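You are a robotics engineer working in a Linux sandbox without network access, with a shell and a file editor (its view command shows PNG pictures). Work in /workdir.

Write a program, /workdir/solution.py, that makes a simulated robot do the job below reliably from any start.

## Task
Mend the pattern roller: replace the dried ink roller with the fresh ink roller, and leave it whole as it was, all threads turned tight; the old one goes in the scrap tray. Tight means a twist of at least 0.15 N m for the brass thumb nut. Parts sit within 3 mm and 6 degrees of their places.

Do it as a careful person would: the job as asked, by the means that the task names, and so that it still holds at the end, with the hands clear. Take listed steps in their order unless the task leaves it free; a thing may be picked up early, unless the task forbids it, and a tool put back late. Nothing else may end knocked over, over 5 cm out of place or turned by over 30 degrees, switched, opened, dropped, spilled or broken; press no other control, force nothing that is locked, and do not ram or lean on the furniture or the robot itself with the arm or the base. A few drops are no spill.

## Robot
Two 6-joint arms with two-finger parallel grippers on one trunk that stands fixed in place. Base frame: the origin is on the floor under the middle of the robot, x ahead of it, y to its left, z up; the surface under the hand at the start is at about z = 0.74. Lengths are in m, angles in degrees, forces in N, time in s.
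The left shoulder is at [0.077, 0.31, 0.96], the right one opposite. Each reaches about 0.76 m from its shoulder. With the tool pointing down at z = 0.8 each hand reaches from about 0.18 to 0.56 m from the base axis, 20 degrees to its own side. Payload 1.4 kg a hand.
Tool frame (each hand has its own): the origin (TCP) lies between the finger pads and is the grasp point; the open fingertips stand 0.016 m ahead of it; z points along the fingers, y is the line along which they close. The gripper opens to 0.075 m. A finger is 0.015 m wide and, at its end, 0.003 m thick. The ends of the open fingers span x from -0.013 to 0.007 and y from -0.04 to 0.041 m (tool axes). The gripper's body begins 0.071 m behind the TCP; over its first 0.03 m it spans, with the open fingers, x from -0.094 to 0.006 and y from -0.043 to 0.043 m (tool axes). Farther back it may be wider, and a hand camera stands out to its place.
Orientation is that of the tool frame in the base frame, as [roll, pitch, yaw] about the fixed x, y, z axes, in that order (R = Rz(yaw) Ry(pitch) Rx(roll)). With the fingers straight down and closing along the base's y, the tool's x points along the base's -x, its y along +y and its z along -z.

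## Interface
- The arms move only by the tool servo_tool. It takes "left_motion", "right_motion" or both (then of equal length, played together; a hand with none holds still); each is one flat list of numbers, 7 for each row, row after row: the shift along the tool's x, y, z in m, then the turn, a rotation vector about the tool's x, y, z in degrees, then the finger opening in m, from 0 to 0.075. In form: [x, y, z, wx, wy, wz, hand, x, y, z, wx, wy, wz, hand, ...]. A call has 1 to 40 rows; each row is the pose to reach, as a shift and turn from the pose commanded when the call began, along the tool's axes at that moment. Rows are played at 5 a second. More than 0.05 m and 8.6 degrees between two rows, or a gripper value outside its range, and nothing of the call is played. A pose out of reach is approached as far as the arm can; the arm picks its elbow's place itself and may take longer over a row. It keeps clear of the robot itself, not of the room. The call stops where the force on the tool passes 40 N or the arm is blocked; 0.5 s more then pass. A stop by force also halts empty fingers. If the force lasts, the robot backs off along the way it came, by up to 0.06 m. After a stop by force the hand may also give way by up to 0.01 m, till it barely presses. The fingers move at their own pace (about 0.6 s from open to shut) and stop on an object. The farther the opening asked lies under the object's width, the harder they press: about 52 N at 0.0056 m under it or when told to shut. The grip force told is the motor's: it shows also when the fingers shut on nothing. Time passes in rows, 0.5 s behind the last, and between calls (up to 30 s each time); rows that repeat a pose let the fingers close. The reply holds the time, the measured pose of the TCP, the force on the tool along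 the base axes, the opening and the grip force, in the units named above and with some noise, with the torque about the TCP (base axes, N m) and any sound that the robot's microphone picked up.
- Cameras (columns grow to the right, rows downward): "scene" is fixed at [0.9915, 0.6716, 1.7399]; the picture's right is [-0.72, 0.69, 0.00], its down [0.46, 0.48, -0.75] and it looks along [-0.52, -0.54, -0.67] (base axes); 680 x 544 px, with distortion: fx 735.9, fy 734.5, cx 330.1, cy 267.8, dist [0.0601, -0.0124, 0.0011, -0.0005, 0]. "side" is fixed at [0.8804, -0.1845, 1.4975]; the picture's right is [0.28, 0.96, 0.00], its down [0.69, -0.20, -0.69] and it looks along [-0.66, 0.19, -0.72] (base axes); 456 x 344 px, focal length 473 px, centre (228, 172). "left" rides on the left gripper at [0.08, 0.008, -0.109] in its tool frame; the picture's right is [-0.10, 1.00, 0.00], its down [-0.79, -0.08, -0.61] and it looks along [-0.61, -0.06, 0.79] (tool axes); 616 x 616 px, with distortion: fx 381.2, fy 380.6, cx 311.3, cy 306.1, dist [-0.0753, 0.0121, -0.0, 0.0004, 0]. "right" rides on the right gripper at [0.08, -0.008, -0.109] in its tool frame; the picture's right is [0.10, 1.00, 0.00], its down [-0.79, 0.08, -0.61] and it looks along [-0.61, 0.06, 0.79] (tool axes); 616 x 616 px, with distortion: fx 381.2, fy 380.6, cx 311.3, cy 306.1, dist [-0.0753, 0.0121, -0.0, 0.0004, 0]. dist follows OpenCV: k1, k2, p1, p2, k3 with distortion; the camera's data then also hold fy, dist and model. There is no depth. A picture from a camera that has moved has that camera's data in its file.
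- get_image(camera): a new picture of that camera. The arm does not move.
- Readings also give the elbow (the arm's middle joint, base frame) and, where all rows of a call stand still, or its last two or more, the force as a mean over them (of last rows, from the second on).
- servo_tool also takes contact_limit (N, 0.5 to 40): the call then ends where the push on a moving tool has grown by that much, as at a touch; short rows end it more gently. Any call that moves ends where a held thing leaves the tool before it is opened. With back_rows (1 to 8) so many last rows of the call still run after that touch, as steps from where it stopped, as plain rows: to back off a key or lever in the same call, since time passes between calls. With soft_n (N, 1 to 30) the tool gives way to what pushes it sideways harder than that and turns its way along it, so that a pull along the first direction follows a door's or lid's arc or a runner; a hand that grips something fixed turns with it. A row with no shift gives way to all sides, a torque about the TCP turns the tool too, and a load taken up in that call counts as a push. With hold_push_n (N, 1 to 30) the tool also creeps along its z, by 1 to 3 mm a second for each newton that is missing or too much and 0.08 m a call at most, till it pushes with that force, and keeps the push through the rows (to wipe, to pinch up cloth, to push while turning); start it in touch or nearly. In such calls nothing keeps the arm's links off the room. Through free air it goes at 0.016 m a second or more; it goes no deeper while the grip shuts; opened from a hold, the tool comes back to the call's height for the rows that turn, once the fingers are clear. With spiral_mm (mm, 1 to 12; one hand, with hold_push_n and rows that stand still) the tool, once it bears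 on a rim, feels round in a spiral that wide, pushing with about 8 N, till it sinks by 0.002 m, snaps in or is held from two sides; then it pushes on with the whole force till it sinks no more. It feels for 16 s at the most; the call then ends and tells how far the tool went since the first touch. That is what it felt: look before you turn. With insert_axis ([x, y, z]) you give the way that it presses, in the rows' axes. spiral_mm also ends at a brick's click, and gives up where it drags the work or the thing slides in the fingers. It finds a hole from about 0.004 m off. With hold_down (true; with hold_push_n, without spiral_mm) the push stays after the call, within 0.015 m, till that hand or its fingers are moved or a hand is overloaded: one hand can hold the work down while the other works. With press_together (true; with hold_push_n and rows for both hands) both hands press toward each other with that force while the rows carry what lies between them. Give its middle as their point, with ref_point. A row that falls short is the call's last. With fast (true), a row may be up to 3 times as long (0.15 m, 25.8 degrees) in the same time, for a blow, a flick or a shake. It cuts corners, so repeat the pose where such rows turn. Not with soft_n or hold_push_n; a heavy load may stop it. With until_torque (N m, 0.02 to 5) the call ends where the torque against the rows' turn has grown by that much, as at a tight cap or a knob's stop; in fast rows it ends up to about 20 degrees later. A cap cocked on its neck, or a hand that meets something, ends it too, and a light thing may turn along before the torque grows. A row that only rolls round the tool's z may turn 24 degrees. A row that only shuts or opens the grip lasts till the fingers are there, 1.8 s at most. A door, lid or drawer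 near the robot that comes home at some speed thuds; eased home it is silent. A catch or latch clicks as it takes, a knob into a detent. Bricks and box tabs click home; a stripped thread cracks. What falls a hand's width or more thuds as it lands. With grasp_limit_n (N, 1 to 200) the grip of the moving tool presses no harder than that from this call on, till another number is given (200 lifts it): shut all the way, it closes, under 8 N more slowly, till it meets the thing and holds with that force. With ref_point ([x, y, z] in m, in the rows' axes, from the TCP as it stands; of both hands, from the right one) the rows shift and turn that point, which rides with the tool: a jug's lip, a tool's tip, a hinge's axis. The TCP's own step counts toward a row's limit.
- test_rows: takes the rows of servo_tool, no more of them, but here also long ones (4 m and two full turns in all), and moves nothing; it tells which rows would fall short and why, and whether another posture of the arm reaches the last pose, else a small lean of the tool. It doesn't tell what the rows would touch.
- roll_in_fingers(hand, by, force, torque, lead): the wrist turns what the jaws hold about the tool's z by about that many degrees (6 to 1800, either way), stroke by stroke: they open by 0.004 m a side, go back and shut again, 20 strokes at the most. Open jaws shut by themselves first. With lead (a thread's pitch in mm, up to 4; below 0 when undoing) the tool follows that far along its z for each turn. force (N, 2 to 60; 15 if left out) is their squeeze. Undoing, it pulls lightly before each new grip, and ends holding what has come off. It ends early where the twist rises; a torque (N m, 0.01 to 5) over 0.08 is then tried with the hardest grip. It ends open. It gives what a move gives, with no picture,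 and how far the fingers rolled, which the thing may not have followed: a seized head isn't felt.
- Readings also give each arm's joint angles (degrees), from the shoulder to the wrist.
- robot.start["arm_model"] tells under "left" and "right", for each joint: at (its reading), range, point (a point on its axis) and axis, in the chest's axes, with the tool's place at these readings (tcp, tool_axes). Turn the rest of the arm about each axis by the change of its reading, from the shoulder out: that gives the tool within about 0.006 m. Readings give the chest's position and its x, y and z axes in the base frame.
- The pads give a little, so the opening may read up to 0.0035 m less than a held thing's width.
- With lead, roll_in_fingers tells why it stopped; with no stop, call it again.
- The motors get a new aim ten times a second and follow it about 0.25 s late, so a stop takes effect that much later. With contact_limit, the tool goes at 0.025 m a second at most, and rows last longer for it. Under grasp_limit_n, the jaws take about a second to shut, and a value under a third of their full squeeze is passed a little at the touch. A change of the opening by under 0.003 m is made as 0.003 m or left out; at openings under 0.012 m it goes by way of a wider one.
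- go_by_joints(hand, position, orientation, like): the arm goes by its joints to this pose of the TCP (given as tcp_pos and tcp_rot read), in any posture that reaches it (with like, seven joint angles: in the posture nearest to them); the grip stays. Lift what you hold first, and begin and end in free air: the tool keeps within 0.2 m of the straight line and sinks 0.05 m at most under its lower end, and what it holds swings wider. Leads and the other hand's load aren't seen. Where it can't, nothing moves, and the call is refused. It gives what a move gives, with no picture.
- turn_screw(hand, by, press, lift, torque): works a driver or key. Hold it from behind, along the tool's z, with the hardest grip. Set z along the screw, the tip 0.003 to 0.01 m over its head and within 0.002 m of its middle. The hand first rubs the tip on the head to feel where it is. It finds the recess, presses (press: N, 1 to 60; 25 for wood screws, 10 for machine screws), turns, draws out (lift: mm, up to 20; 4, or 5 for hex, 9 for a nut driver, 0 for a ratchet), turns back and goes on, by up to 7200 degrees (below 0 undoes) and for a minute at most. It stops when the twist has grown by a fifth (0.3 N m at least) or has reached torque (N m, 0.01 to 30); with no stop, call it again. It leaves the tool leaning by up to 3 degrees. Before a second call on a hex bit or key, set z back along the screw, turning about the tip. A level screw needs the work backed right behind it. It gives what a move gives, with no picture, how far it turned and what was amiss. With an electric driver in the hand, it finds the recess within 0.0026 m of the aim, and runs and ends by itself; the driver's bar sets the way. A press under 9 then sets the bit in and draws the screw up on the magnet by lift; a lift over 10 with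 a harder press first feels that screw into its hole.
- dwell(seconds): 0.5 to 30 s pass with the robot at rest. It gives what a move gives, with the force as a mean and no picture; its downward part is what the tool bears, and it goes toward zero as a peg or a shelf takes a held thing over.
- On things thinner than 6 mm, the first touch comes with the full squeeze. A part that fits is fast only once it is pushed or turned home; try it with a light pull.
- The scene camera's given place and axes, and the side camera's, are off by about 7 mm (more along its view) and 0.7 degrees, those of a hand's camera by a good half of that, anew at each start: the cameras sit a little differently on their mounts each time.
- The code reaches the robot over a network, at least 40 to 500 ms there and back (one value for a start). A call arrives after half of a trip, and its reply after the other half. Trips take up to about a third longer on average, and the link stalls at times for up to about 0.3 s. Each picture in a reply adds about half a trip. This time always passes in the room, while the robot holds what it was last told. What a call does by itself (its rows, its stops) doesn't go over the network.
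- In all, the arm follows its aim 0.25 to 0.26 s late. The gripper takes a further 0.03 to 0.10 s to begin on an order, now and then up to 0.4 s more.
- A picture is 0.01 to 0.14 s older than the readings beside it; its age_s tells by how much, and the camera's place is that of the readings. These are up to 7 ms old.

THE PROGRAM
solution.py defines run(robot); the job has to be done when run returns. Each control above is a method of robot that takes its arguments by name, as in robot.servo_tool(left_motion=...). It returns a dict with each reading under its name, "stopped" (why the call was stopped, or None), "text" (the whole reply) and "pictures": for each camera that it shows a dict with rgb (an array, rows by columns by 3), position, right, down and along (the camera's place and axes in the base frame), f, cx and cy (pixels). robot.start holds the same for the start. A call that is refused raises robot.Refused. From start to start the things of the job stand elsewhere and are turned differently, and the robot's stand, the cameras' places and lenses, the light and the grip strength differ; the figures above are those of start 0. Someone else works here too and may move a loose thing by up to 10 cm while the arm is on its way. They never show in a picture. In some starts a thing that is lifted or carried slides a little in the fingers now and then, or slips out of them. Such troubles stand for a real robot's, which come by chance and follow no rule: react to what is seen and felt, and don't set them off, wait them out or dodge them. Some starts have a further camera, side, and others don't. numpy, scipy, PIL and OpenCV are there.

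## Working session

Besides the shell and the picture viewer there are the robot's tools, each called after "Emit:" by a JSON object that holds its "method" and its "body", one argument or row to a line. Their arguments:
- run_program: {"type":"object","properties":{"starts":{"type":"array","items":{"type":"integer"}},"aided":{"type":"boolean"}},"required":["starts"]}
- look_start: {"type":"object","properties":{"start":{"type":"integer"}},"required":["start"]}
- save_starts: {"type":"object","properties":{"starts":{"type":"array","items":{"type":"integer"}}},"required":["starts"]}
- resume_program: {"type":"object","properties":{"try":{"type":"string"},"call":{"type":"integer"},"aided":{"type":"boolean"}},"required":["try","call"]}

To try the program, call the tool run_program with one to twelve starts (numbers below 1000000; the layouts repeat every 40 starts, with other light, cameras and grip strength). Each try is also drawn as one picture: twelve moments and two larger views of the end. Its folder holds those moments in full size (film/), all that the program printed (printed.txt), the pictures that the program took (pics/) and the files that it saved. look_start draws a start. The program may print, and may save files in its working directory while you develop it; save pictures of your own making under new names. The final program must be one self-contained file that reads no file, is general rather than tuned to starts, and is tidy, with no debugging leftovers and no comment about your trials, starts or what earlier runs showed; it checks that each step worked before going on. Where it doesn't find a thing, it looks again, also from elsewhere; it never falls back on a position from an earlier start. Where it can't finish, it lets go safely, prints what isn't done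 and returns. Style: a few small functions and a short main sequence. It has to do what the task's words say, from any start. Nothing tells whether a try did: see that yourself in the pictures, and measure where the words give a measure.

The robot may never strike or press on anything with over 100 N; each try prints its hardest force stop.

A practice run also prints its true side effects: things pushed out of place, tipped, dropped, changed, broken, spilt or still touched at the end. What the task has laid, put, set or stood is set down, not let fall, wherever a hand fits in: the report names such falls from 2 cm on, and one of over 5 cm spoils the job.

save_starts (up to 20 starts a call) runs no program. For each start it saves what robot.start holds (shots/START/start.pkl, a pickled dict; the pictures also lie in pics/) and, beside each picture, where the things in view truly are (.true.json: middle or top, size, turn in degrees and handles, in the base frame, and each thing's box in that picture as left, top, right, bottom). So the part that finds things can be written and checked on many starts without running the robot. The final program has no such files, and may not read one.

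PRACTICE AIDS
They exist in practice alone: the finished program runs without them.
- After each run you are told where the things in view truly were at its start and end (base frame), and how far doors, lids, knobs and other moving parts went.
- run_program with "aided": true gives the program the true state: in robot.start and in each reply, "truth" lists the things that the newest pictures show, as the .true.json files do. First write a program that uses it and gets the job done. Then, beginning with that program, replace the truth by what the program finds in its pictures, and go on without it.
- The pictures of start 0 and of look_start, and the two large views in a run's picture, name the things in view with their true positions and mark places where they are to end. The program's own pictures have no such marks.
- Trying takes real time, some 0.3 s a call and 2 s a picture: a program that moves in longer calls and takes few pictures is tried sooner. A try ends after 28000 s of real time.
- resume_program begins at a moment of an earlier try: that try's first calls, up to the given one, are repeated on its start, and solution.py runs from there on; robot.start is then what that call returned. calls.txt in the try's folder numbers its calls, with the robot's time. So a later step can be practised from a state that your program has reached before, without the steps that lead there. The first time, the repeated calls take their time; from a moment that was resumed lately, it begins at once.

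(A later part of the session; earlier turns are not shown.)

Emit:
{"method": "run_program", "body": {
  "starts": [0,3],
  "aided": true
}}

```text
start 0: the program ran to its end; ended at 849 s after 455 calls; force stops 0; side effects: none; picture: runs/012_start0/film.png
truly, at the start (base frame, m): stamp wheel middle [0.47, 0.045, 0.77], turned -90.0 degrees; fresh ink roller middle [0.47, 0.123, 0.762], turned -54.0 degrees; side plate middle [0.47, -0.001, 0.788], turned -90.0 degrees; brass thumb nut middle [0.47, -0.043, 0.796], turned -90.0 degrees; dried ink roller middle [0.47, 0.001, 0.77], turned -90.0 degrees; roller scrap top [0.395, -0.215, 0.753], turned -90.0 degrees; scrap tray middle [0.395, -0.215, 0.761], turned -90.0 degrees; pattern roller board middle [0.41, -0.05, 0.75], turned -90.0 degrees; roller frame middle [0.47, -0.047, 0.775], turned -90.0 degrees; glitter jar middle [0.42, 0.66, 0.768], turned -80.0 degrees; glue bottle middle [0.5, 0.65, 0.8], turned -110.0 degrees; word stamp middle [0.57, -0.28, 0.777], turned -90.0 degrees; note card middle [0.567, 0.52, 0.741], turned -90.0 degrees; word stamp middle [0.57, -0.38, 0.777], turned -90.0 degrees; ink pad middle [0.62, 0.37, 0.748], turned -90.0 degrees; craft mat middle [0.62, -0.03, 0.741], turned -90.0 degrees
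truly, at the end (base frame, m): stamp wheel middle [0.471, 0.044, 0.77], turned -91.0 degrees; fresh ink roller middle [0.47, 0.001, 0.77], turned -55.0 degrees; side plate middle [0.47, -0.002, 0.788], turned -91.0 degrees; brass thumb nut middle [0.47, -0.044, 0.796], turned -107.0 degrees; dried ink roller middle [0.396, -0.217, 0.766], turned -90.0 degrees; roller scrap top [0.395, -0.215, 0.753], turned -90.0 degrees; scrap tray middle [0.395, -0.215, 0.761], turned -90.0 degrees; chipboard tag middle [0.544, -0.52, 0.8], turned -90.0 degrees; word stamp middle [0.57, -0.38, 0.777], turned -90.0 degrees; chipboard tag middle [0.566, -0.52, 0.8], turned -90.0 degrees; word stamp middle [0.57, -0.28, 0.777], turned -90.0 degrees; chipboard tag middle [0.588, -0.52, 0.8], turned -90.0 degrees; tag rack middle [0.58, -0.52, 0.759], turned -90.0 degrees; ink pad middle [0.62, 0.37, 0.748], turned -90.0 degrees; chipboard tag middle [0.615, -0.52, 0.8], turned -90.0 degrees; pattern roller board middle [0.41, -0.05, 0.75], turned -90.0 degrees
truly, parts that move: tag punch lever turns from 0 (shut) to 26 (open) degrees: -0 at the start, -0 to -0 on the way, -0 at the end

start 3: the program crashed; ended at 535 s after 251 calls; force stops 0; side effects: roller frame was pushed out of place; picture: runs/012_start3/film.png
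truly, at the start (base frame, m): stamp wheel middle [0.37, 0.095, 0.77], turned -90.0 degrees; fresh ink roller middle [0.253, 0.196, 0.762], turned 151.0 degrees; side plate middle [0.37, 0.049, 0.788], turned -90.0 degrees; brass thumb nut middle [0.37, 0.007, 0.796], turned -90.0 degrees; dried ink roller middle [0.37, 0.051, 0.77], turned -90.0 degrees; roller scrap top [0.295, -0.165, 0.753], turned -90.0 degrees; pattern roller board middle [0.31, 0.0, 0.75], turned -90.0 degrees; roller frame middle [0.37, 0.003, 0.775], turned -90.0 degrees; scrap tray middle [0.295, -0.165, 0.761], turned -90.0 degrees; ink pad middle [0.52, 0.28, 0.748], turned -90.0 degrees; word stamp middle [0.47, -0.23, 0.777], turned -90.0 degrees; craft mat middle [0.52, 0.02, 0.741], turned -90.0 degrees; card offcut middle [0.55, -0.165, 0.741], turned -168.0 degrees; ink pad middle [0.52, 0.42, 0.748], turned -90.0 degrees; word stamp middle [0.47, -0.33, 0.777], turned -90.0 degrees
truly, at the end (base frame, m): stamp wheel middle [0.31, 0.029, 0.774], turned -75.0 degrees; fresh ink roller middle [0.253, 0.196, 0.762], turned 151.0 degrees; side plate middle [0.327, -0.014, 0.791], turned -75.0 degrees; brass thumb nut middle [0.342, -0.053, 0.804], turned -114.0 degrees; dried ink roller middle [0.321, -0.013, 0.774], turned -75.0 degrees; roller scrap top [0.291, -0.167, 0.753], turned -87.0 degrees; pattern roller board middle [0.31, 0.0, 0.75], turned -90.0 degrees; roller frame middle [0.335, -0.059, 0.779], turned -75.0 degrees; craft mat middle [0.52, 0.02, 0.741], turned -90.0 degrees; scrap tray middle [0.291, -0.167, 0.761], turned -87.0 degrees; chipboard tag middle [0.445, -0.47, 0.8], turned -90.0 degrees; chipboard tag middle [0.467, -0.47, 0.8], turned -90.0 degrees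; ink pad middle [0.52, 0.28, 0.748], turned -90.0 degrees; chipboard tag middle [0.489, -0.47, 0.8], turned -90.0 degrees; card offcut middle [0.55, -0.165, 0.741], turned -168.0 degrees; word stamp middle [0.47, -0.23, 0.777], turned -90.0 degrees
Traceback (most recent call last):
  File "solution.py", line 1223, in run
    try: _run(r)
         ~~~~^^^
  File "solution.py", line 1180, in run
    set_aside(bench, "plate")
    ~~~~~~~~~^^^^^^^^^^^^^^^^
  File "solution.py", line 1094, in set_aside
    deliver(bench, name, lambda: resting_places(bench, name), set_down,
    ~~~~~~~^^^^^^^^^^^^^^^^^^^^^^^^^^^^^^^^^^^^^^^^^^^^^^^^^^^^^^^^^^^^
  File "solution.py", line 1090, in deliver
    raise Trouble(f"the {TITLES[name]} could not be brought to its place")
<run_path>.Trouble: the side plate could not be brought to its place
```

```bash
cd /workdir; cut -c1-230 runs/012_start0/notes.txt | grep -v -e '   fit' -e ' look ' | awk '$1>95' | head -150
```

```text
 97 214s    seated nut 0.97 [0.33 0.24 0.37 0.06 0.07 0.  ] z 53.33 T(0,-43,53 85/0) T(1,-47,26 -89/0)
101 224s stroke True 114.76 [-2.7 -1.7  0.1] [-0.06 -0.03  0.03] 22.80 23.20 -> [-4.3 -2.4 -0.6] [ 0.    0.   -0.07] 22.80 23.00
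104 229s    seated nut 0.94 [0.2  0.12 0.   0.13 0.07 0.  ] z 53.33 T(0,-43,53 -100/0) T(1,-47,26 -89/0)
105 229s    track fresh 0.96 [ -0.4 122.4  12.7  57.4   0. ] T(0,122,13 -54/0)
105 229s plan nut right [-10.   15.    3.6  15.    0. ] put -10.00 15.00 [ -50. -110.    5.    0.    0.] (43,)
115 248s gripped nut [-0.8 -0.4  0.4] [-0.01  0.    0.01] 23.10 25.30
116 248s hold nut [ 1.31 -0.22 -2.34]
121 255s    load nut 0.97 0.97 71 [ 0.02 -0.04  0.01  0.08 -0.28 -0.03] tilt 0.49
123 260s    short ["stopped in row 8 (right hand): the force on the tool changed by as much as was asked; the commanded pose now lies on the row's line, as far along as t"] [1.7 1.5 2.5] [-0.03  0.03  0.02] 23.10 25.50
123 260s down [ -51.  -109.5    5.2    0.6    0.2]
126 263s    track nut 0.94 [ -51.1 -110.     5.   162.8    0. ] T(-51,-109,5 -102/0)
127 263s    track fresh 0.96 [ -0.7 122.2  12.7  56.8   0. ] T(0,122,13 -54/0)
127 263s plan plate right [90.  15.   5.5 15.   0. ] put 90.00 15.00 [-90.  -30.   10.7   0.    0. ] (46,)
138 284s gripped plate [3.7 1.4 0.5] [0.01 0.08 0.02] 31.60 25.40
139 284s hold plate [ 0.    1.33 -1.73]
144 293s    load plate 0.95 0.95 276 [ 0.02  0.   -0.02  0.08  0.07 -0.03] tilt 0.23
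146 297s    short ["stopped in row 8 (right hand): the force on the tool changed by as much as was asked; the commanded pose now lies on the row's line, as far along as t"] [-0.4 -0.7  1.1] [ 0.04 -0.04  0.03] 31.60 25.30
146 297s down [-90.  -30.3  11.2   0.2   0.2]
149 301s    track plate 0.96 [-89.8 -30.4  10.7   0.1   0. ] T(-89,-32,11 -90/0)
153 307s    spot tray 0.66 [ -74.3 -218.2   12.     0.1    0. ] T(-75,-216,12 -90/0)
154 307s    track tray 0.68 [ -76.5 -217.9   12.     0.     0. ] T(-75,-216,12 -90/0)
154 307s    track fresh 0.96 [ -0.2 122.2  12.7  51.8   0. ] T(0,122,13 -54/0)
154 307s plan old right [90. 15.  5. 15.  0.] put 90.00 15.00 [ -74.3 -218.2   17.     0.     0. ] (43,)
165 329s gripped old [-1.2  0.   1.3] [-0.01  0.02  0.  ] 28.20 19.70
166 329s hold old [-0.75 -1.21 -5.44]
171 341s    load old 0.85 0.86 137 [-0.57 -0.67 -0.96  0.04 -0.03 -0.05] tilt 0.31
171 341s    track tray 0.82 [ -75.8 -216.8   13.3   -0.3    0.6] T(-75,-216,12 -90/0)
173 343s    load old 0.88 0.88 144 [ 0.11 -0.03 -0.18 -0.12  0.02  0.03] tilt 0.26
175 348s    short ["stopped in row 9 (right hand): the force on the tool changed by as much as was asked; the commanded pose now lies on the row's line, as far along as t"] [-2.3  0.2 -0.1] [0.02 0.03 0.  ] 28.20 19.50
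175 348s down [ -75.8 -217.2   16.9    0.2    0.2]
178 351s    track old 0.69 [ -75.1 -219.3   18.4  131.8    0. ] T(-74,-218,17 -90/0)
179 351s    track tray 0.88 [ -75.9 -217.7   11.8   -0.1    2.7] T(-75,-216,12 -90/0)
179 351s    track fresh 0.98 [ -0.4 122.5  12.7  52.7   0. ] T(0,122,13 -54/0)
179 351s plan fresh left [-90.  15.   5.  15.   0.] put -90.00 15.00 [-0.3  1.3 21.   0.8  0. ] (45,)
183 365s    track fresh 0.98 [  0.1 122.5  12.7  68.7   0. ] T(0,122,13 -54/0)
185 367s    track fresh 0.97 [  0.1 122.5  12.7  96.2   0. ] T(0,122,13 -54/0)
187 371s    track fresh 0.98 [  0.2 122.7  12.7  98.1   0. ] T(0,122,13 -54/0)
190 376s gripped fresh [ 2.5 -0.9  0.2] [0.01 0.03 0.02] 28.20 19.60
191 376s    track fresh 0.93 [  0.  122.6  12.7  60.3   0. ] T(0,122,13 -54/0)
191 376s hold fresh [ 0.03  0.28 -2.12]
195 383s    load fresh 0.94 0.95 154 [-0.1   0.01  0.16 -0.02 -0.2   0.01] tilt 0.72
195 383s post 0.74 52 [ 0.02 -0.01]
197 386s    load fresh 0.92 0.92 151 [-0.03 -0.    0.03  0.09 -0.   -0.02] tilt 0.28
197 386s   align [ 0.59 -0.28 -5.79  0.23  0.    0.25] T(-1,1,65 -54/0)
199 387s    load fresh 0.89 0.90 145 [ 0.05 -0.03 -0.05  0.03  0.05 -0.01] tilt 0.28
199 387s   align [-0.85 -0.44 -3.52  0.08  0.33  0.17] T(1,1,63 -54/0)
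201 389s    load fresh 0.91 0.91 150 [ 0.02 -0.01 -0.03  0.13  0.03 -0.04] tilt 0.17
201 389s   align [-1.72  0.39 -1.29 -0.15 -0.15 -0.12] T(2,0,60 -54/0)
203 391s    load fresh 0.91 0.91 149 [-0.04  0.03  0.   -0.11 -0.25  0.02] tilt 0.35
203 391s   align [ 0.29 -0.77  3.39 -0.12 -0.32 -0.1 ] T(0,1,56 -54/1)
205 392s    load fresh 0.91 0.91 149 [ 0.01 -0.03  0.02  0.05  0.17 -0.01] tilt 0.12
205 392s   align [-1.44  0.5   0.16 -0.02 -0.08 -0.17] T(1,0,59 -54/0)
207 394s    load fresh 0.89 0.88 145 [-0.06  0.01  0.07 -0.01 -0.04  0.01] tilt 0.40
207 394s   align [ 1.3  -1.12  1.91 -0.23 -0.36 -0.09] T(-1,2,57 -54/1)
209 396s    load fresh 0.91 0.91 148 [-0.01 -0.01  0.02 -0.05 -0.    0.03] tilt 0.24
209 396s   align [ 1.57  0.51  0.65 -0.19  0.18  0.05] T(-2,0,58 -54/0)
211 397s    load fresh 0.90 0.90 146 [ 0.05  0.   -0.07 -0.04  0.03  0.01] tilt 0.41
211 397s   align [ 0.4   1.33 -0.87 -0.05  0.47  0.08] T(0,-1,60 -54/0)
213 399s    load fresh 0.95 0.95 155 [-0.01 -0.01  0.01  0.01 -0.02 -0.  ] tilt 0.45
213 399s   align [-0.23  2.11 -2.38  0.28  0.39  0.02] T(0,-1,62 -54/0)
215 401s    load fresh 0.94 0.94 153 [-0.01  0.01  0.02  0.    0.02 -0.01] tilt 0.33
215 401s   align [ 0.21  1.29 -1.59  0.19  0.31 -0.  ] T(0,-1,61 -54/0)
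217 402s    load fresh 0.89 0.88 145 [-0.03  0.01  0.03  0.   -0.03 -0.  ] tilt 0.17
217 402s   align [ 0.37 -0.99  1.29 -0.04 -0.25  0.25] T(0,2,58 -54/1)
219 404s    load fresh 0.91 0.91 149 [ 0.02 -0.01 -0.02  0.04  0.05 -0.02] tilt 0.10
219 404s   align [-0.95 -0.12 -0.98  0.07 -0.08  0.22] T(1,1,60 -54/0)
221 412s    short ["stopped in row 27 (left hand): the force on the tool changed by as much as was asked; the commanded pose now lies on the row's line, as far along as t"] [ 0.9 -2.   3. ] [-0.02 -0.08 -0.04] 28.20 19.90
222 412s    load fresh 0.47 0.49 77 [-0.05 -0.05  0.03 -0.07 -0.32  0.01] tilt 0.28
222 412s lowered [-0.16  0.65  0.07  0.13  0.31 59.72] [ 0.9 -2.   3. ] [-0.02 -0.08 -0.04] 28.20 19.90 T(0,1,21 -54/0) T(0,-47,26 -90/0)
225 416s    seated fresh 0.93 [-0.13  0.31 -0.26 -0.51 -0.22  0.01] z 20.74 T(0,1,21 -54/0) T(0,-47,26 -90/0)
226 416s    track tray 0 [ -75.8 -216.3   13.     1.8    1.5] T(-75,-216,12 -90/0)
226 416s plan plate right [90.  15.   5.5 15.   0. ] put 90.44 15.00 [-0.1  0.5 39.   0.4  0. ] (40,)
230 428s    track plate 0.94 [-89.8 -30.4  10.7   0.1   0. ] T(-89,-32,11 -90/0)
232 432s    track plate 0.94 [-89.8 -30.3  10.7   0.1   0. ] T(-89,-32,11 -90/0)
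234 434s    track plate 0.96 [-89.8 -30.3  10.7   0.1   0. ] T(-89,-32,11 -90/0)
238 441s gripped plate [0.3 0.  1. ] [ 0.04  0.03 -0.01] 31.60 30.80
239 441s    track plate 0.92 [-90.9 -30.1  10.7   0.2   0. ] T(-90,-32,11 -90/0)
239 441s hold plate [-0.05  1.39 -1.27]
243 448s    load plate 0.89 0.88 255 [ 0.16 -0.04 -0.39 -0.14  0.08  0.09] tilt 0.31
245 450s    load plate 0.85 0.85 241 [ 0.08 -0.02 -0.13 -0.05  0.05  0.01] tilt 0.41
245 450s   align [ 1.63 -1.15 -3.92  0.02 -0.36 -0.25] T(-2,0,63 -89/0)
247 452s    load plate 0.83 0.83 237 [-0.01  0.01  0.02 -0.03 -0.01  0.01] tilt 0.01
247 452s   align [ 1.85  0.1   0.25  0.03 -0.04 -0.16] T(-2,-1,59 -89/0)
249 453s    load plate 0.85 0.85 241 [-0.03  0.01  0.04 -0.06 -0.02  0.02] tilt 0.48
249 453s   align [-0.9  -1.79 -3.05 -0.31  0.37 -0.11] T(1,1,62 -89/1)
251 455s    load plate 0.84 0.84 239 [-0.01  0.    0.02  0.   -0.01  0.  ] tilt 0.15
251 455s   align [-0.52 -0.16 -1.16 -0.17  0.14  0.02] T(0,-1,60 -89/0)
253 457s    load plate 0.85 0.85 240 [ 0.  0.  0. -0. -0.  0.] tilt 0.23
253 457s   align [-0.51  0.05 -1.13 -0.16  0.14  0.05] T(0,-1,60 -89/0)
255 458s    load plate 0.86 0.86 243 [ 0.02 -0.01 -0.02 -0.03  0.    0.01] tilt 0.09
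255 458s   align [ 0.58  1.47  0.57  0.02 -0.15  0.13] T(-1,-2,58 -90/0)
257 460s    load plate 0.85 0.85 242 [-0.03  0.01  0.03 -0.01 -0.    0.  ] tilt 0.19
257 460s   align [-0.    1.13  0.36 -0.1  -0.03  0.11] T(0,-2,59 -90/0)
259 462s    load plate 0.84 0.84 239 [ 0.   -0.   -0.01  0.02  0.01 -0.01] tilt 0.34
259 462s   align [-1.63 -0.04 -0.41 -0.2   0.19  0.13] T(2,-1,59 -90/0)
261 463s    load plate 0.86 0.86 243 [ 0.   -0.    0.01 -0.03 -0.01  0.01] tilt 0.11
261 463s   align [-1.43  0.17  0.06 -0.06 -0.06  0.11] T(1,-1,59 -90/0)
263 465s    load plate 0.85 0.85 241 [-0.01  0.    0.01 -0.01 -0.    0.01] tilt 0.09
263 465s   align [-1.27  0.27  0.15 -0.07 -0.06  0.15] T(1,-1,59 -90/0)
265 467s    load plate 0.84 0.84 239 [ 0.02 -0.01 -0.05  0.05  0.07 -0.04] tilt 0.54
265 467s   align [ 1.38  0.68  2.11  0.6  -0.24 -0.22] T(-2,-1,57 -89/1)
267 468s    load plate 0.84 0.84 240 [ 0.01  0.   -0.02  0.04  0.01 -0.01] tilt 0.50
267 468s   align [ 0.98  0.35  2.35  0.5  -0.04 -0.17] T(-1,-1,57 -89/0)
269 472s    short ["stopped in row 6 (right hand): the force on the tool changed by as much as was asked; the commanded pose now lies on the row's line, as far along as t"] [-1.7 -0.9 -1.4] [-0.01  0.    0.  ] 31.60 30.40
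270 472s    load plate 0.85 0.85 247 [-0.01 -0.   -0.01  0.03  0.49  0.01] tilt 0.60
270 472s lowered [-1.93  0.17 16.75 -0.49 -0.05  0.16] [-1.7 -0.9 -1.4] [-0.01  0.    0.  ] 31.60 30.40 T(-2,0,56 -89/0) T(0,-47,26 -90/0)
273 475s    load plate 0.85 0.85 246 [ 0.01 -0.   -0.01 -0.01  0.    0.  ] tilt 0.13
273 475s   align [ 1.45 -0.83  0.24  0.15 -0.01  0.04] T(-2,0,59 -89/0)
275 476s    load plate 0.84 0.84 245 [-0.  0.  0.  0. -0.  0.] tilt 0.15
275 476s   align [ 0.74 -0.16  0.18  0.17 -0.02  0.19] T(-1,-1,59 -89/0)
277 478s    load plate 0.86 0.85 249 [-0.03  0.01  0.03 -0.   -0.01 -0.  ] tilt 0.25
277 478s   align [-0.93 -1.09 -1.89 -0.32  0.09  0.01] T(1,0,61 -89/0)
279 480s    load plate 0.84 0.84 245 [ 0.02 -0.   -0.02  0.02  0.01 -0.  ] tilt 0.29
279 480s   align [ 1.09  0.46  0.69 -0.07 -0.22  0.08] T(-1,-1,58 -89/0)
281 481s    load plate 0.84 0.84 243 [-0.02  0.    0.03 -0.01 -0.01 -0.01] tilt 0.51
281 481s   align [-2.26 -1.75 -3.08 -0.45  0.34  0.07] T(2,1,62 -89/1)
283 483s    load plate 0.85 0.85 246 [-0.01  0.    0.01  0.02 -0.    0.  ] tilt 0.19
283 483s   align [ 0.02  0.12 -0.37 -0.14 -0.09  0.15] T(0,-1,59 -89/0)
284 487s    short ["stopped in row 16 (right hand): the force on the tool changed by as much as was asked; the commanded pose now lies on the row's line, as far along as "] [1.  0.8 1.5] [ 0.04  0.02 -0.05] 31.60 30.40
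285 487s    load plate 0.77 0.73 223 [ 0.05 -0.   -0.06 -0.06  0.2   0.01] tilt 0.08
285 487s lowered [ 0.02 -0.66  0.12 -0.03 -0.07 -0.21] [1.  0.8 1.5] [ 0.04  0.02 -0.05] 31.60 30.40 T(0,-1,39 -89/0) T(0,-47,26 -90/0)
288 491s    seated plate 0.89 [-0.13  0.03  0.4  -0.14 -0.1   0.12] z 39.40 T(0,-1,39 -89/0) T(0,-47,26 -90/0)
289 491s    track tray 0.45 [ -76.3 -216.4   13.    -1.1    1.3] T(-75,-216,12 -90/0)
289 491s plan nut right [-10.   15.    3.6  15.    0. ] put -10.00 15.00 [  0.2 -44.   53.3   0.6   0. ] (43,)
293 503s    track nut 0.92 [ -51.  -110.1    5.    -6.1    0. ] T(-51,-109,5 -102/0)
295 506s    track nut 0.91 [ -51.  -110.1    5.     5.3    0. ] T(-51,-109,5 -102/0)
297 509s    track nut 0.95 [ -50.9 -110.2    5.   -14.2    0. ] T(-51,-109,5 -102/0)
301 515s gripped nut [ 0.3 -0.1  0.8] [0.02 0.03 0.03] 23.10 23.00
302 515s    track nut 0.99 [ -50.3 -111.2    5.   -82.7    0. ] T(-51,-110,6 -102/0)
302 515s hold nut [-1.01  0.25 -3.96]
306 522s    load nut 0.96 0.99 71 [ 0.16 -0.05 -0.22 -0.1  -0.57  0.03] tilt 0.47
306 522s post 0.96 27 [ 0.32 -0.36]
308 524s    load nut 0.96 0.99 71 [ 0.15 -0.03 -0.18 -0.07 -0.13  0.01] tilt 0.16
308 524s   align [ 0.34  0.31 -3.44  0.11 -0.06 -0.58] T(0,-44,65 -101/0)
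310 526s    load nut 0.97 1.00 72 [ 0.08 -0.02 -0.14 -0.08  0.1   0.02] tilt 0.13
310 526s   align [ 0.45  1.03  0.35  0.1  -0.09 -0.2 ] T(0,-44,61 -102/0)
312 527s    load nut 0.99 1.00 73 [ 0.11  0.01 -0.16 -0.05  0.12  0.01] tilt 0.23
312 527s   align [-1.69 -0.73 -1.9  -0.13  0.09  0.12] T(2,-43,63 -102/0)
314 529s    load nut 1.00 1.00 74 [ 0.07 -0.03 -0.11 -0.04  0.1   0.01] tilt 0.48
314 529s   align [ 2.06  1.22  2.13  0.24 -0.35  0.32] T(-2,-45,59 -102/0)
316 531s    load nut 0.99 0.97 74 [ 0.09 -0.   -0.12 -0.03  0.02 -0.  ] tilt 0.18
316 531s   align [ 0.87  0.37  0.78 -0.01 -0.1   0.14] T(0,-44,60 -102/0)
318 532s    load nut 0.99 1.00 74 [ 0.07  0.01 -0.11 -0.01  0.21 -0.01] tilt 0.23
318 532s   align [-0.44 -0.77 -0.76 -0.05 -0.02  0.29] T(1,-43,61 -102/0)
320 534s    load nut 0.99 1.00 74 [ 0.06 -0.01 -0.09 -0.    0.15 -0.01] tilt 0.18
320 534s   align [-0.54 -0.88 -0.84 -0.06 -0.25  0.27] T(1,-43,61 -102/0)
322 535s    load nut 1.00 0.99 74 [ 0.05 -0.01 -0.08 -0.02  0.1   0.  ] tilt 0.44
322 535s   align [ 1.23  0.61  2.07  0.19 -0.29  0.02] T(0,-44,58 -102/0)
324 537s    load nut 0.99 0.97 74 [ 0.05 -0.01 -0.07 -0.02  0.04  0.01] tilt 0.15
324 537s   align [ 0.69  0.49  1.21  0.14 -0.09  0.05] T(0,-44,59 -102/0)
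```

```bash
cd /workdir; cut -c1-200 runs/012_start0/notes.txt | grep -v -e '   fit' -e ' look ' -e 'load nut' | awk '$1>324' | head -60; echo ======; cut -c1-200 runs/012_start3/notes.txt | grep -v -e '   fit' -e ' look ' | head -62
```

```text
326 539s   align [-0.27 -0.3  -0.12 -0.13  0.03 -0.01] T(2,-43,60 -102/1)
327 542s    short ["stopped in row 11 (right hand): the force on the tool changed by as much as was asked; the commanded pose now lies on the row's line, as far along as "] [1.1 0.9 2. ] [-0.01 -0.05 
328 542s lowered [ -1.05   0.14   0.23  -0.01   0.32 -82.91] [1.1 0.9 2. ] [-0.01 -0.05  0.02] 23.10 22.70 T(1,-43,53 -102/0) T(1,-47,26 -89/0)
331 546s    seated nut 0.97 [-0.12 -0.42 -0.38  0.07  0.05  0.  ] z 52.92 T(1,-43,53 -102/0) T(1,-47,26 -89/0)
331 546s strokes right 15 [-65. 115.]
337 559s    seated nut 0.99 [-0.13 -0.3   0.15  0.12 -0.01 -0.  ] z 53.07 T(1,-43,53 -102/0) T(1,-47,26 -89/0)
340 569s stroke True -64.57 [ 0.3 -0.1  0. ] [-0.02  0.02 -0.02] 23.10 8.30 -> [-3.7 -3.1  0.1] [-0.01 -0.03  0.03] 23.10 8.80
343 573s    seated nut 0.94 [-0.25 -0.43 -0.47  0.2   0.09  0.  ] z 52.60 T(0,-44,52 79/0) T(0,-48,26 -91/0)
346 583s stroke True -64.78 [-0.2 -0.5  0. ] [-0.02  0.02 -0.01] 23.10 10.20 -> [-4.2 -2.2 -0.6] [-0.04 -0.01  0.09] 23.10 10.70
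349 588s    seated nut 0.96 [-0.23 -0.41 -0.46  0.16  0.02 -0.  ] z 52.14 T(0,-44,52 -101/0) T(0,-48,26 -91/0)
352 597s stroke True -64.63 [0.9 0.  0.9] [ 0.    0.03 -0.02] 23.50 8.00 -> [-3.6 -2.4 -0.7] [ 0.02 -0.03  0.04] 23.50 8.30
355 602s    seated nut 0.96 [-0.26 -0.44 -0.47  0.25  0.05 -0.  ] z 51.67 T(0,-44,51 80/0) T(0,-48,26 -91/0)
358 611s stroke True -64.64 [-3.6 -1.9 -0.1] [ 0.03 -0.01  0.05] 23.10 12.60 -> [-4.7 -3.1 -0.5] [ 0.03 -0.05  0.04] 23.10 12.50
361 616s    seated nut 0.96 [-0.34 -0.41 -0.55  0.04  0.01 -0.01] z 51.12 T(0,-44,51 -101/0) T(0,-48,26 -91/0)
364 625s stroke True -64.38 [-1.8 -0.8 -0.3] [ 0.01  0.02 -0.02] 23.50 9.40 -> [-3.6 -1.9  0.7] [0.02 0.01 0.05] 23.50 9.80
367 630s    seated nut 0.90 [-0.41 -0.46 -0.53  0.18  0.07  0.  ] z 50.59 T(0,-44,50 80/0) T(0,-48,26 -91/0)
370 640s stroke True -64.64 [-0.3  0.2  1.2] [-0.02 -0.03  0.  ] 23.50 7.30 -> [-3.6 -2.6  0.6] [ 0.04 -0.08  0.06] 23.50 7.30
373 644s    seated nut 0.87 [-0.35 -0.47 -0.44  0.2   0.06  0.  ] z 50.16 T(0,-44,50 -99/0) T(0,-48,26 -91/0)
377 655s stroke True -64.44 [-0.1  0.3  1.2] [-0.02 -0.01  0.  ] 23.10 12.30 -> [-4.6 -3.   0.2] [ 0.01 -0.01  0.05] 23.10 12.90
380 660s    seated nut 0.89 [-0.3  -0.42 -0.48  0.16  0.03  0.  ] z 49.67 T(0,-44,49 81/0) T(0,-48,26 -91/0)
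383 670s stroke True -64.59 [-3.6 -1.1  0.2] [ 0.03 -0.05  0.02] 23.50 9.90 -> [-5.1 -2.9 -0.3] [ 0.03 -0.03  0.05] 23.50 9.70
386 674s    seated nut 0.88 [-0.39 -0.38 -0.55  0.08  0.05 -0.  ] z 49.12 T(0,-44,49 -99/0) T(0,-48,26 -91/0)
390 685s stroke True -64.31 [0.4 0.8 1.6] [ 0.02  0.   -0.02] 23.10 13.00 -> [-3.9 -2.8  0.3] [ 0.   -0.03 -0.01] 23.10 13.20
393 690s    seated nut 0.89 [-0.19 -0.35 -0.37  0.2   0.05 -0.  ] z 48.75 T(0,-45,48 82/0) T(0,-49,26 -91/0)
397 701s stroke True -64.56 [0.8 0.8 2.6] [-0.01 -0.02  0.  ] 23.50 11.10 -> [-4.3 -3.   0. ] [-0.04 -0.01  0.07] 23.50 10.70
400 705s    seated nut 0.88 [-0.16 -0.25 -0.63  0.08  0.03 -0.  ] z 48.12 T(0,-45,48 -98/0) T(0,-49,26 -91/0)
403 715s stroke True -64.55 [-3.1 -2.3  0.2] [ 0.   -0.07 -0.01] 23.10 12.20 -> [-4.  -1.7 -0.4] [ 0.01 -0.06  0.03] 23.10 12.90
406 720s    seated nut 0.86 [-0.21 -0.31 -0.4   0.13  0.06 -0.  ] z 47.72 T(0,-45,47 83/0) T(0,-49,26 -91/0)
410 731s stroke True -64.44 [-0.6  1.2 -1.2] [-0.02 -0.04  0.  ] 23.50 10.40 -> [3.6 3.3 0.6] [0.01 0.   0.  ] 23.50 9.90
413 735s    seated nut 0.85 [ 0.47  0.1  -0.71  0.05  0.12  0.  ] z 47.01 T(0,-45,47 -96/0) T(0,-49,26 -91/0)
416 748s stroke True -63.90 [-0.5  0.2  0.1] [-0.01  0.   -0.02] 23.50 12.10 -> [-3.6 -2.6  0.3] [ 0.01 -0.01  0.1 ] 22.80 9.90
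419 753s    seated nut 0.84 [ 0.53  0.15  0.02  0.09  0.08 -0.  ] z 47.03 T(0,-45,47 -106/0) T(0,-49,26 -91/0)
423 766s stroke True -64.10 [-1.2 -1.2  0.5] [0.01 0.04 0.04] 23.10 9.60 -> [-3.3 -3.   0. ] [0.01 0.   0.15] 23.10 9.30
426 770s    seated nut 0.86 [0.56 0.08 0.05 0.14 0.17 0.  ] z 47.08 T(0,-45,47 -106/0) T(0,-49,26 -91/0)
430 784s stroke True -64.07 [ 0.2 -0.2  0.4] [-0.05  0.03  0.05] 22.80 10.30 -> [-5.2 -1.9  0.5] [0.07 0.01 0.16] 22.80 10.60
433 789s    seated nut 0.90 [ 0.51  0.08 -0.02  0.11  0.11  0.  ] z 47.06 T(0,-45,47 -106/0) T(0,-49,26 -91/0)
436 800s stroke True -63.96 [ 0.1 -0.3 -1.1] [-0.05  0.03  0.02] 22.80 10.20 -> [-1.6 -0.9 -0.8] [0.05 0.06 0.15] 22.80 10.70
439 805s    seated nut 0.84 [ 0.5   0.05 -0.05  0.08  0.12  0.  ] z 47.01 T(0,-45,47 -106/0) T(0,-49,26 -91/0)
442 817s stroke True -64.24 [ 3.4  1.8 -0.5] [-0.03  0.07  0.02] 22.80 10.60 -> [-2.8 -1.7 -0.6] [0.   0.01 0.18] 22.80 10.30
445 821s    seated nut 0.88 [0.52 0.08 0.02 0.13 0.18 0.  ] z 47.03 T(0,-45,47 -107/0) T(0,-49,26 -91/0)
448 833s stroke True -64.08 [ 0.1 -0.2  0.5] [-0.02  0.02  0.04] 22.80 9.90 -> [3.1 2.  1.2] [-0.04  0.04  0.11] 22.80 10.50
452 840s    seated nut 0.88 [ 0.33  0.12 -0.14 -0.02  0.01 -0.  ] z 46.90 T(0,-45,47 -107/0) T(0,-49,26 -91/0)
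455 849s real time 1686.54
======
  0   0s board 0.79
  3   7s calibrate left 0.91 [ 1.88  4.07  1.9  -0.12  0.17 -0.02]
  4   7s board 0.86
  5   7s    spot fresh 0.99 [-117.4  145.2   12.7   62.6    0. ] T(-117,145,13 151/0)
  8  20s calibrate right 0.96 [ 0.86  2.34 -2.2  -0.27  0.14  0.06]
  9  20s board 0.87
 10  20s    track fresh 0 [-117.4  145.2   12.7   61.4    0. ] T(-117,145,13 151/0)
 10  20s    spot tray 0.92 [ -74.8 -219.6   12.    89.9    0. ] T(-75,-216,12 -90/0)
 10  20s strokes left 15 [-120.   60.]
 15  38s    seated nut 0.81 [ 0.06  0.08 -0.19 -0.05 -0.02 -0.  ] z 47.11 T(0,-44,47 -90/0) T(0,-48,26 -90/0)
 19  50s stroke True 59.30 [ 0.1 -0.9 -0.2] [-0.02  0.02  0.01] 23.00 23.30 -> [-0.4  0.5 -0.7] [-0.05  0.01 -0.08] 23.00 22.80
 22  55s    seated nut 0.87 [-0.01  0.07  0.5   0.08 -0.02 -0.  ] z 47.61 T(0,-45,47 89/0) T(0,-49,26 -90/0)
 25  65s stroke True 59.38 [1.7 0.5 0. ] [ 0.    0.02 -0.01] 23.00 21.80 -> [ 0.1 -0.5  1.1] [ 0.01 -0.06 -0.04] 23.00 22.30
 28  70s    seated nut 0.91 [-0.24  0.16  0.82  0.16 -0.13 -0.01] z 48.43 T(0,-45,48 -92/0) T(0,-49,26 -89/0)
 31  80s stroke True 59.65 [-0.1 -0.1  1.7] [-0.05 -0.07  0.02] 23.00 23.40 -> [ 1.5 -1.5  3.8] [ 0.02 -0.03 -0.04] 23.00 23.20
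 34  86s    seated nut 0.94 [ 0.05  0.11  0.1   0.03  0.07 -0.  ] z 48.53 T(0,-45,48 87/0) T(0,-49,26 -89/0)
 37  96s stroke True 59.51 [-1.6  1.1  1. ] [-0.02 -0.04  0.03] 23.00 23.00 -> [ 1.1 -1.5  3.2] [ 0.03 -0.03 -0.07] 23.00 23.10
 40 101s    seated nut 0.93 [-0.1   0.14  0.69  0.14 -0.06  0.  ] z 49.21 T(0,-45,49 -94/0) T(0,-49,26 -89/0)
 43 111s stroke True 59.32 [-1.   1.1  0.5] [-0.03 -0.01  0.02] 23.00 22.50 -> [-0.8  1.2  0.5] [-0.05  0.01 -0.05] 23.00 21.90
 46 116s    seated nut 0.94 [-0.2   0.17  0.58  0.14 -0.07  0.  ] z 49.79 T(0,-45,49 84/0) T(1,-49,26 -89/0)
 49 126s stroke True 59.47 [-0.9  1.   0.3] [-0.01 -0.06  0.  ] 23.00 23.60 -> [-0.7  0.1  1.4] [ 0.03 -0.02 -0.07] 22.70 22.80
 52 131s    seated nut 0.94 [ 0.05 -0.02  0.11  0.05  0.1   0.  ] z 49.90 T(0,-45,50 -98/0) T(0,-49,26 -89/0)
 55 141s stroke True 59.58 [-1.5  0.8 -0.1] [-0.04  0.   -0.03] 22.70 23.60 -> [ 2.3 -3.2 -0.2] [ 0.04  0.01 -0.02] 22.70 22.40
 58 145s    seated nut 0.95 [0.1  0.03 0.51 0.07 0.09 0.  ] z 50.41 T(0,-45,50 79/0) T(1,-49,26 -89/0)
 62 157s stroke True 59.37 [-0.8 -1.2  0.2] [0.01 0.01 0.03] 22.70 22.00 -> [-2.5  3.2  0.4] [-0.05  0.   -0.05] 22.70 21.90
 65 162s    seated nut 0.99 [-0.05  0.11  0.73  0.18  0.05  0.  ] z 51.14 T(0,-45,51 -103/0) T(0,-49,26 -89/0)
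 68 172s stroke True 59.34 [-0.8  0.5  0.6] [ 0.   -0.01 -0.01] 22.40 24.00 -> [-2.9  2.2  0.2] [-0.03 -0.02 -0.06] 22.40 23.40
 71 177s    seated nut 0.99 [-0.09  0.16  0.55  0.15 -0.03 -0.  ] z 51.69 T(1,-45,51 75/0) T(1,-49,26 -89/0)
 74 187s stroke True 59.19 [-1.6  2.   0.1] [-0.02 -0.01  0.  ] 22.40 24.50 -> [-2.   0.9  0.5] [-0.01 -0.01 -0.01] 22.40 23.90
 77 192s    seated nut 0.98 [-0.36  0.26  0.74  0.13 -0.21 -0.  ] z 52.43 T(0,-45,52 -106/0) T(1,-49,26 -89/0)
 80 202s stroke True 59.36 [ 0.1 -0.1  1.3] [-0.03 -0.04  0.01] 22.40 23.80 -> [-2.2  2.8  0.3] [-0.04 -0.02 -0.06] 22.40 23.70
 83 207s    seated nut 0.99 [ 0.15  0.12  0.02  0.03  0.02 -0.  ] z 52.44 T(0,-45,52 74/0) T(1,-49,26 -90/0)
 87 219s stroke True 59.62 [-1.2  0.4 -0.5] [-0.02  0.01 -0.02] 22.40 23.90 -> [-2.7  2.9  0.6] [-0.04 -0.07 -0.06] 22.40 24.10
 90 223s    seated nut 0.99 [ 0.1   0.1   0.47  0.08  0.09 -0.  ] z 52.91 T(1,-45,53 -107/0) T(1,-49,26 -89/0)
 91 223s    track tray 0.84 [ -75.8 -218.5   12.    90.9    0. ] T(-75,-216,12 -90/0)
 91 223s    track fresh 1.00 [-118.6  145.4   12.7   11.2    0. ] T(-117,145,13 151/0)
 91 223s plan nut left [-10.   15.    3.6  15.    0. ] put -10.00 15.00 [ -50. -110.    5.    0.    0.] (43,)
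102 249s gripped nut [0.3 0.4 0.2] [0.01 0.01 0.  ] 22.70 22.80
103 249s hold nut [-0.25 -0.1  -3.55]
108 258s    load nut 0.08 0.96 69 [-2.69  0.11 -5.24 -0.22 13.92  0.05] tilt 11.32
108 258s BLIND left [-11.63  19.32  -4.43   1.66   1.07   0.99] pinch [ -41.02 -112.55   49.03] frame [-0.14 -0.27  0.47]
109 261s    short ["stopped in row 5 (left hand): the force on the tool changed by as much as was asked; the commanded pose now lies on the row's line, as far along as th"] [-2.6  0.4 14.9] [ 0.1   0.
110 263s    short ["stopped in row 6 (left hand): the force on the tool changed by as much as was asked; the commanded pose now lies on the row's line, as far along as th"] [-2.2  2.3  1.3] [-0.04  0.
110 263s down [ -37.4 -113.3   56.4    0.8   10.4]
113 268s BLIND left [-11.63  19.32  -4.43   1.66   1.07   0.99] pinch [ -38.85 -111.02   84.81] frame [-0.14 -0.27  0.47]
113 268s    track nut 0.00 [ -30.4 -106.1   57.9   13.8   19.2] T(-28,-104,55 -114/18)
116 279s BLIND right [-18.95  20.61  -1.38   3.17  -1.98   1.58] pinch [ -19.6  -116.49  143.33] frame [-0.14 -0.27  0.47]
117 279s    spot nut 0.84 [ -81.8 -136.6    4.9   21.8    7.1] T(-28,-104,55 -114/18)
118 279s    track tray 0.72 [ -86.2 -224.5   12.    92.3    0. ] T(-79,-218,12 -87/0)
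118 279s    track fresh 0.98 [-122.8  144.4   12.7   22.2    0. ] T(-117,145,13 151/0)
118 279s plan plate left [-90.   15.    5.5  15.    0. ] put -90.00 15.00 [-90.  -30.   10.7   0.    0. ] (44,)
121 292s BLIND left [-11.63  19.32  -4.43   1.66   1.07   0.99] pinch [-2.64  1.01 82.3 ] frame [-0.14 -0.27  0.47]
123 296s BLIND left [-11.63  19.32  -4.43   1.66   1.07   0.99] pinch [-2.74  1.13 57.19] frame [-0.14 -0.27  0.47]
125 300s BLIND left [-11.63  19.32  -4.43   1.66   1.07   0.99] pinch [-2.62  0.61 43.  ] frame [-0.14 -0.27  0.47]
130 310s gripped plate [ 0.3 -0.4  0.6] [-0.02 -0.02 -0.04] 0.00 7.30
133 315s    track tray 0.78 [ -86.2 -224.6   12.    92.5    0. ] T(-79,-218,12 -87/0)
133 315s    track fresh 1.00 [-122.7  144.3   12.7   20.     0. ] T(-117,145,13 151/0)
133 315s plan plate left [-90.   15.    5.5  15.    0. ] put -90.00 15.00 [-90.  -30.   10.7   0.    0. ] (44,)
135 318s BLIND left [-11.63  19.32  -4.43   1.66   1.07   0.99] pinch [-1.03 -1.34 82.22] frame [-0.14 -0.27  0.47]
137 322s BLIND left [-11.63  19.32  -4.43   1.66   1.07   0.99] pinch [-2.8   0.38 56.71] frame [-0.14 -0.27  0.47]
139 325s BLIND left [-11.63  19.32  -4.43   1.66   1.07   0.99] pinch [-2.78  0.18 43.01] frame [-0.14 -0.27  0.47]
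143 334s gripped plate [0.2 0.3 0.1] [0.   0.02 0.03] 0.00 12.30
```

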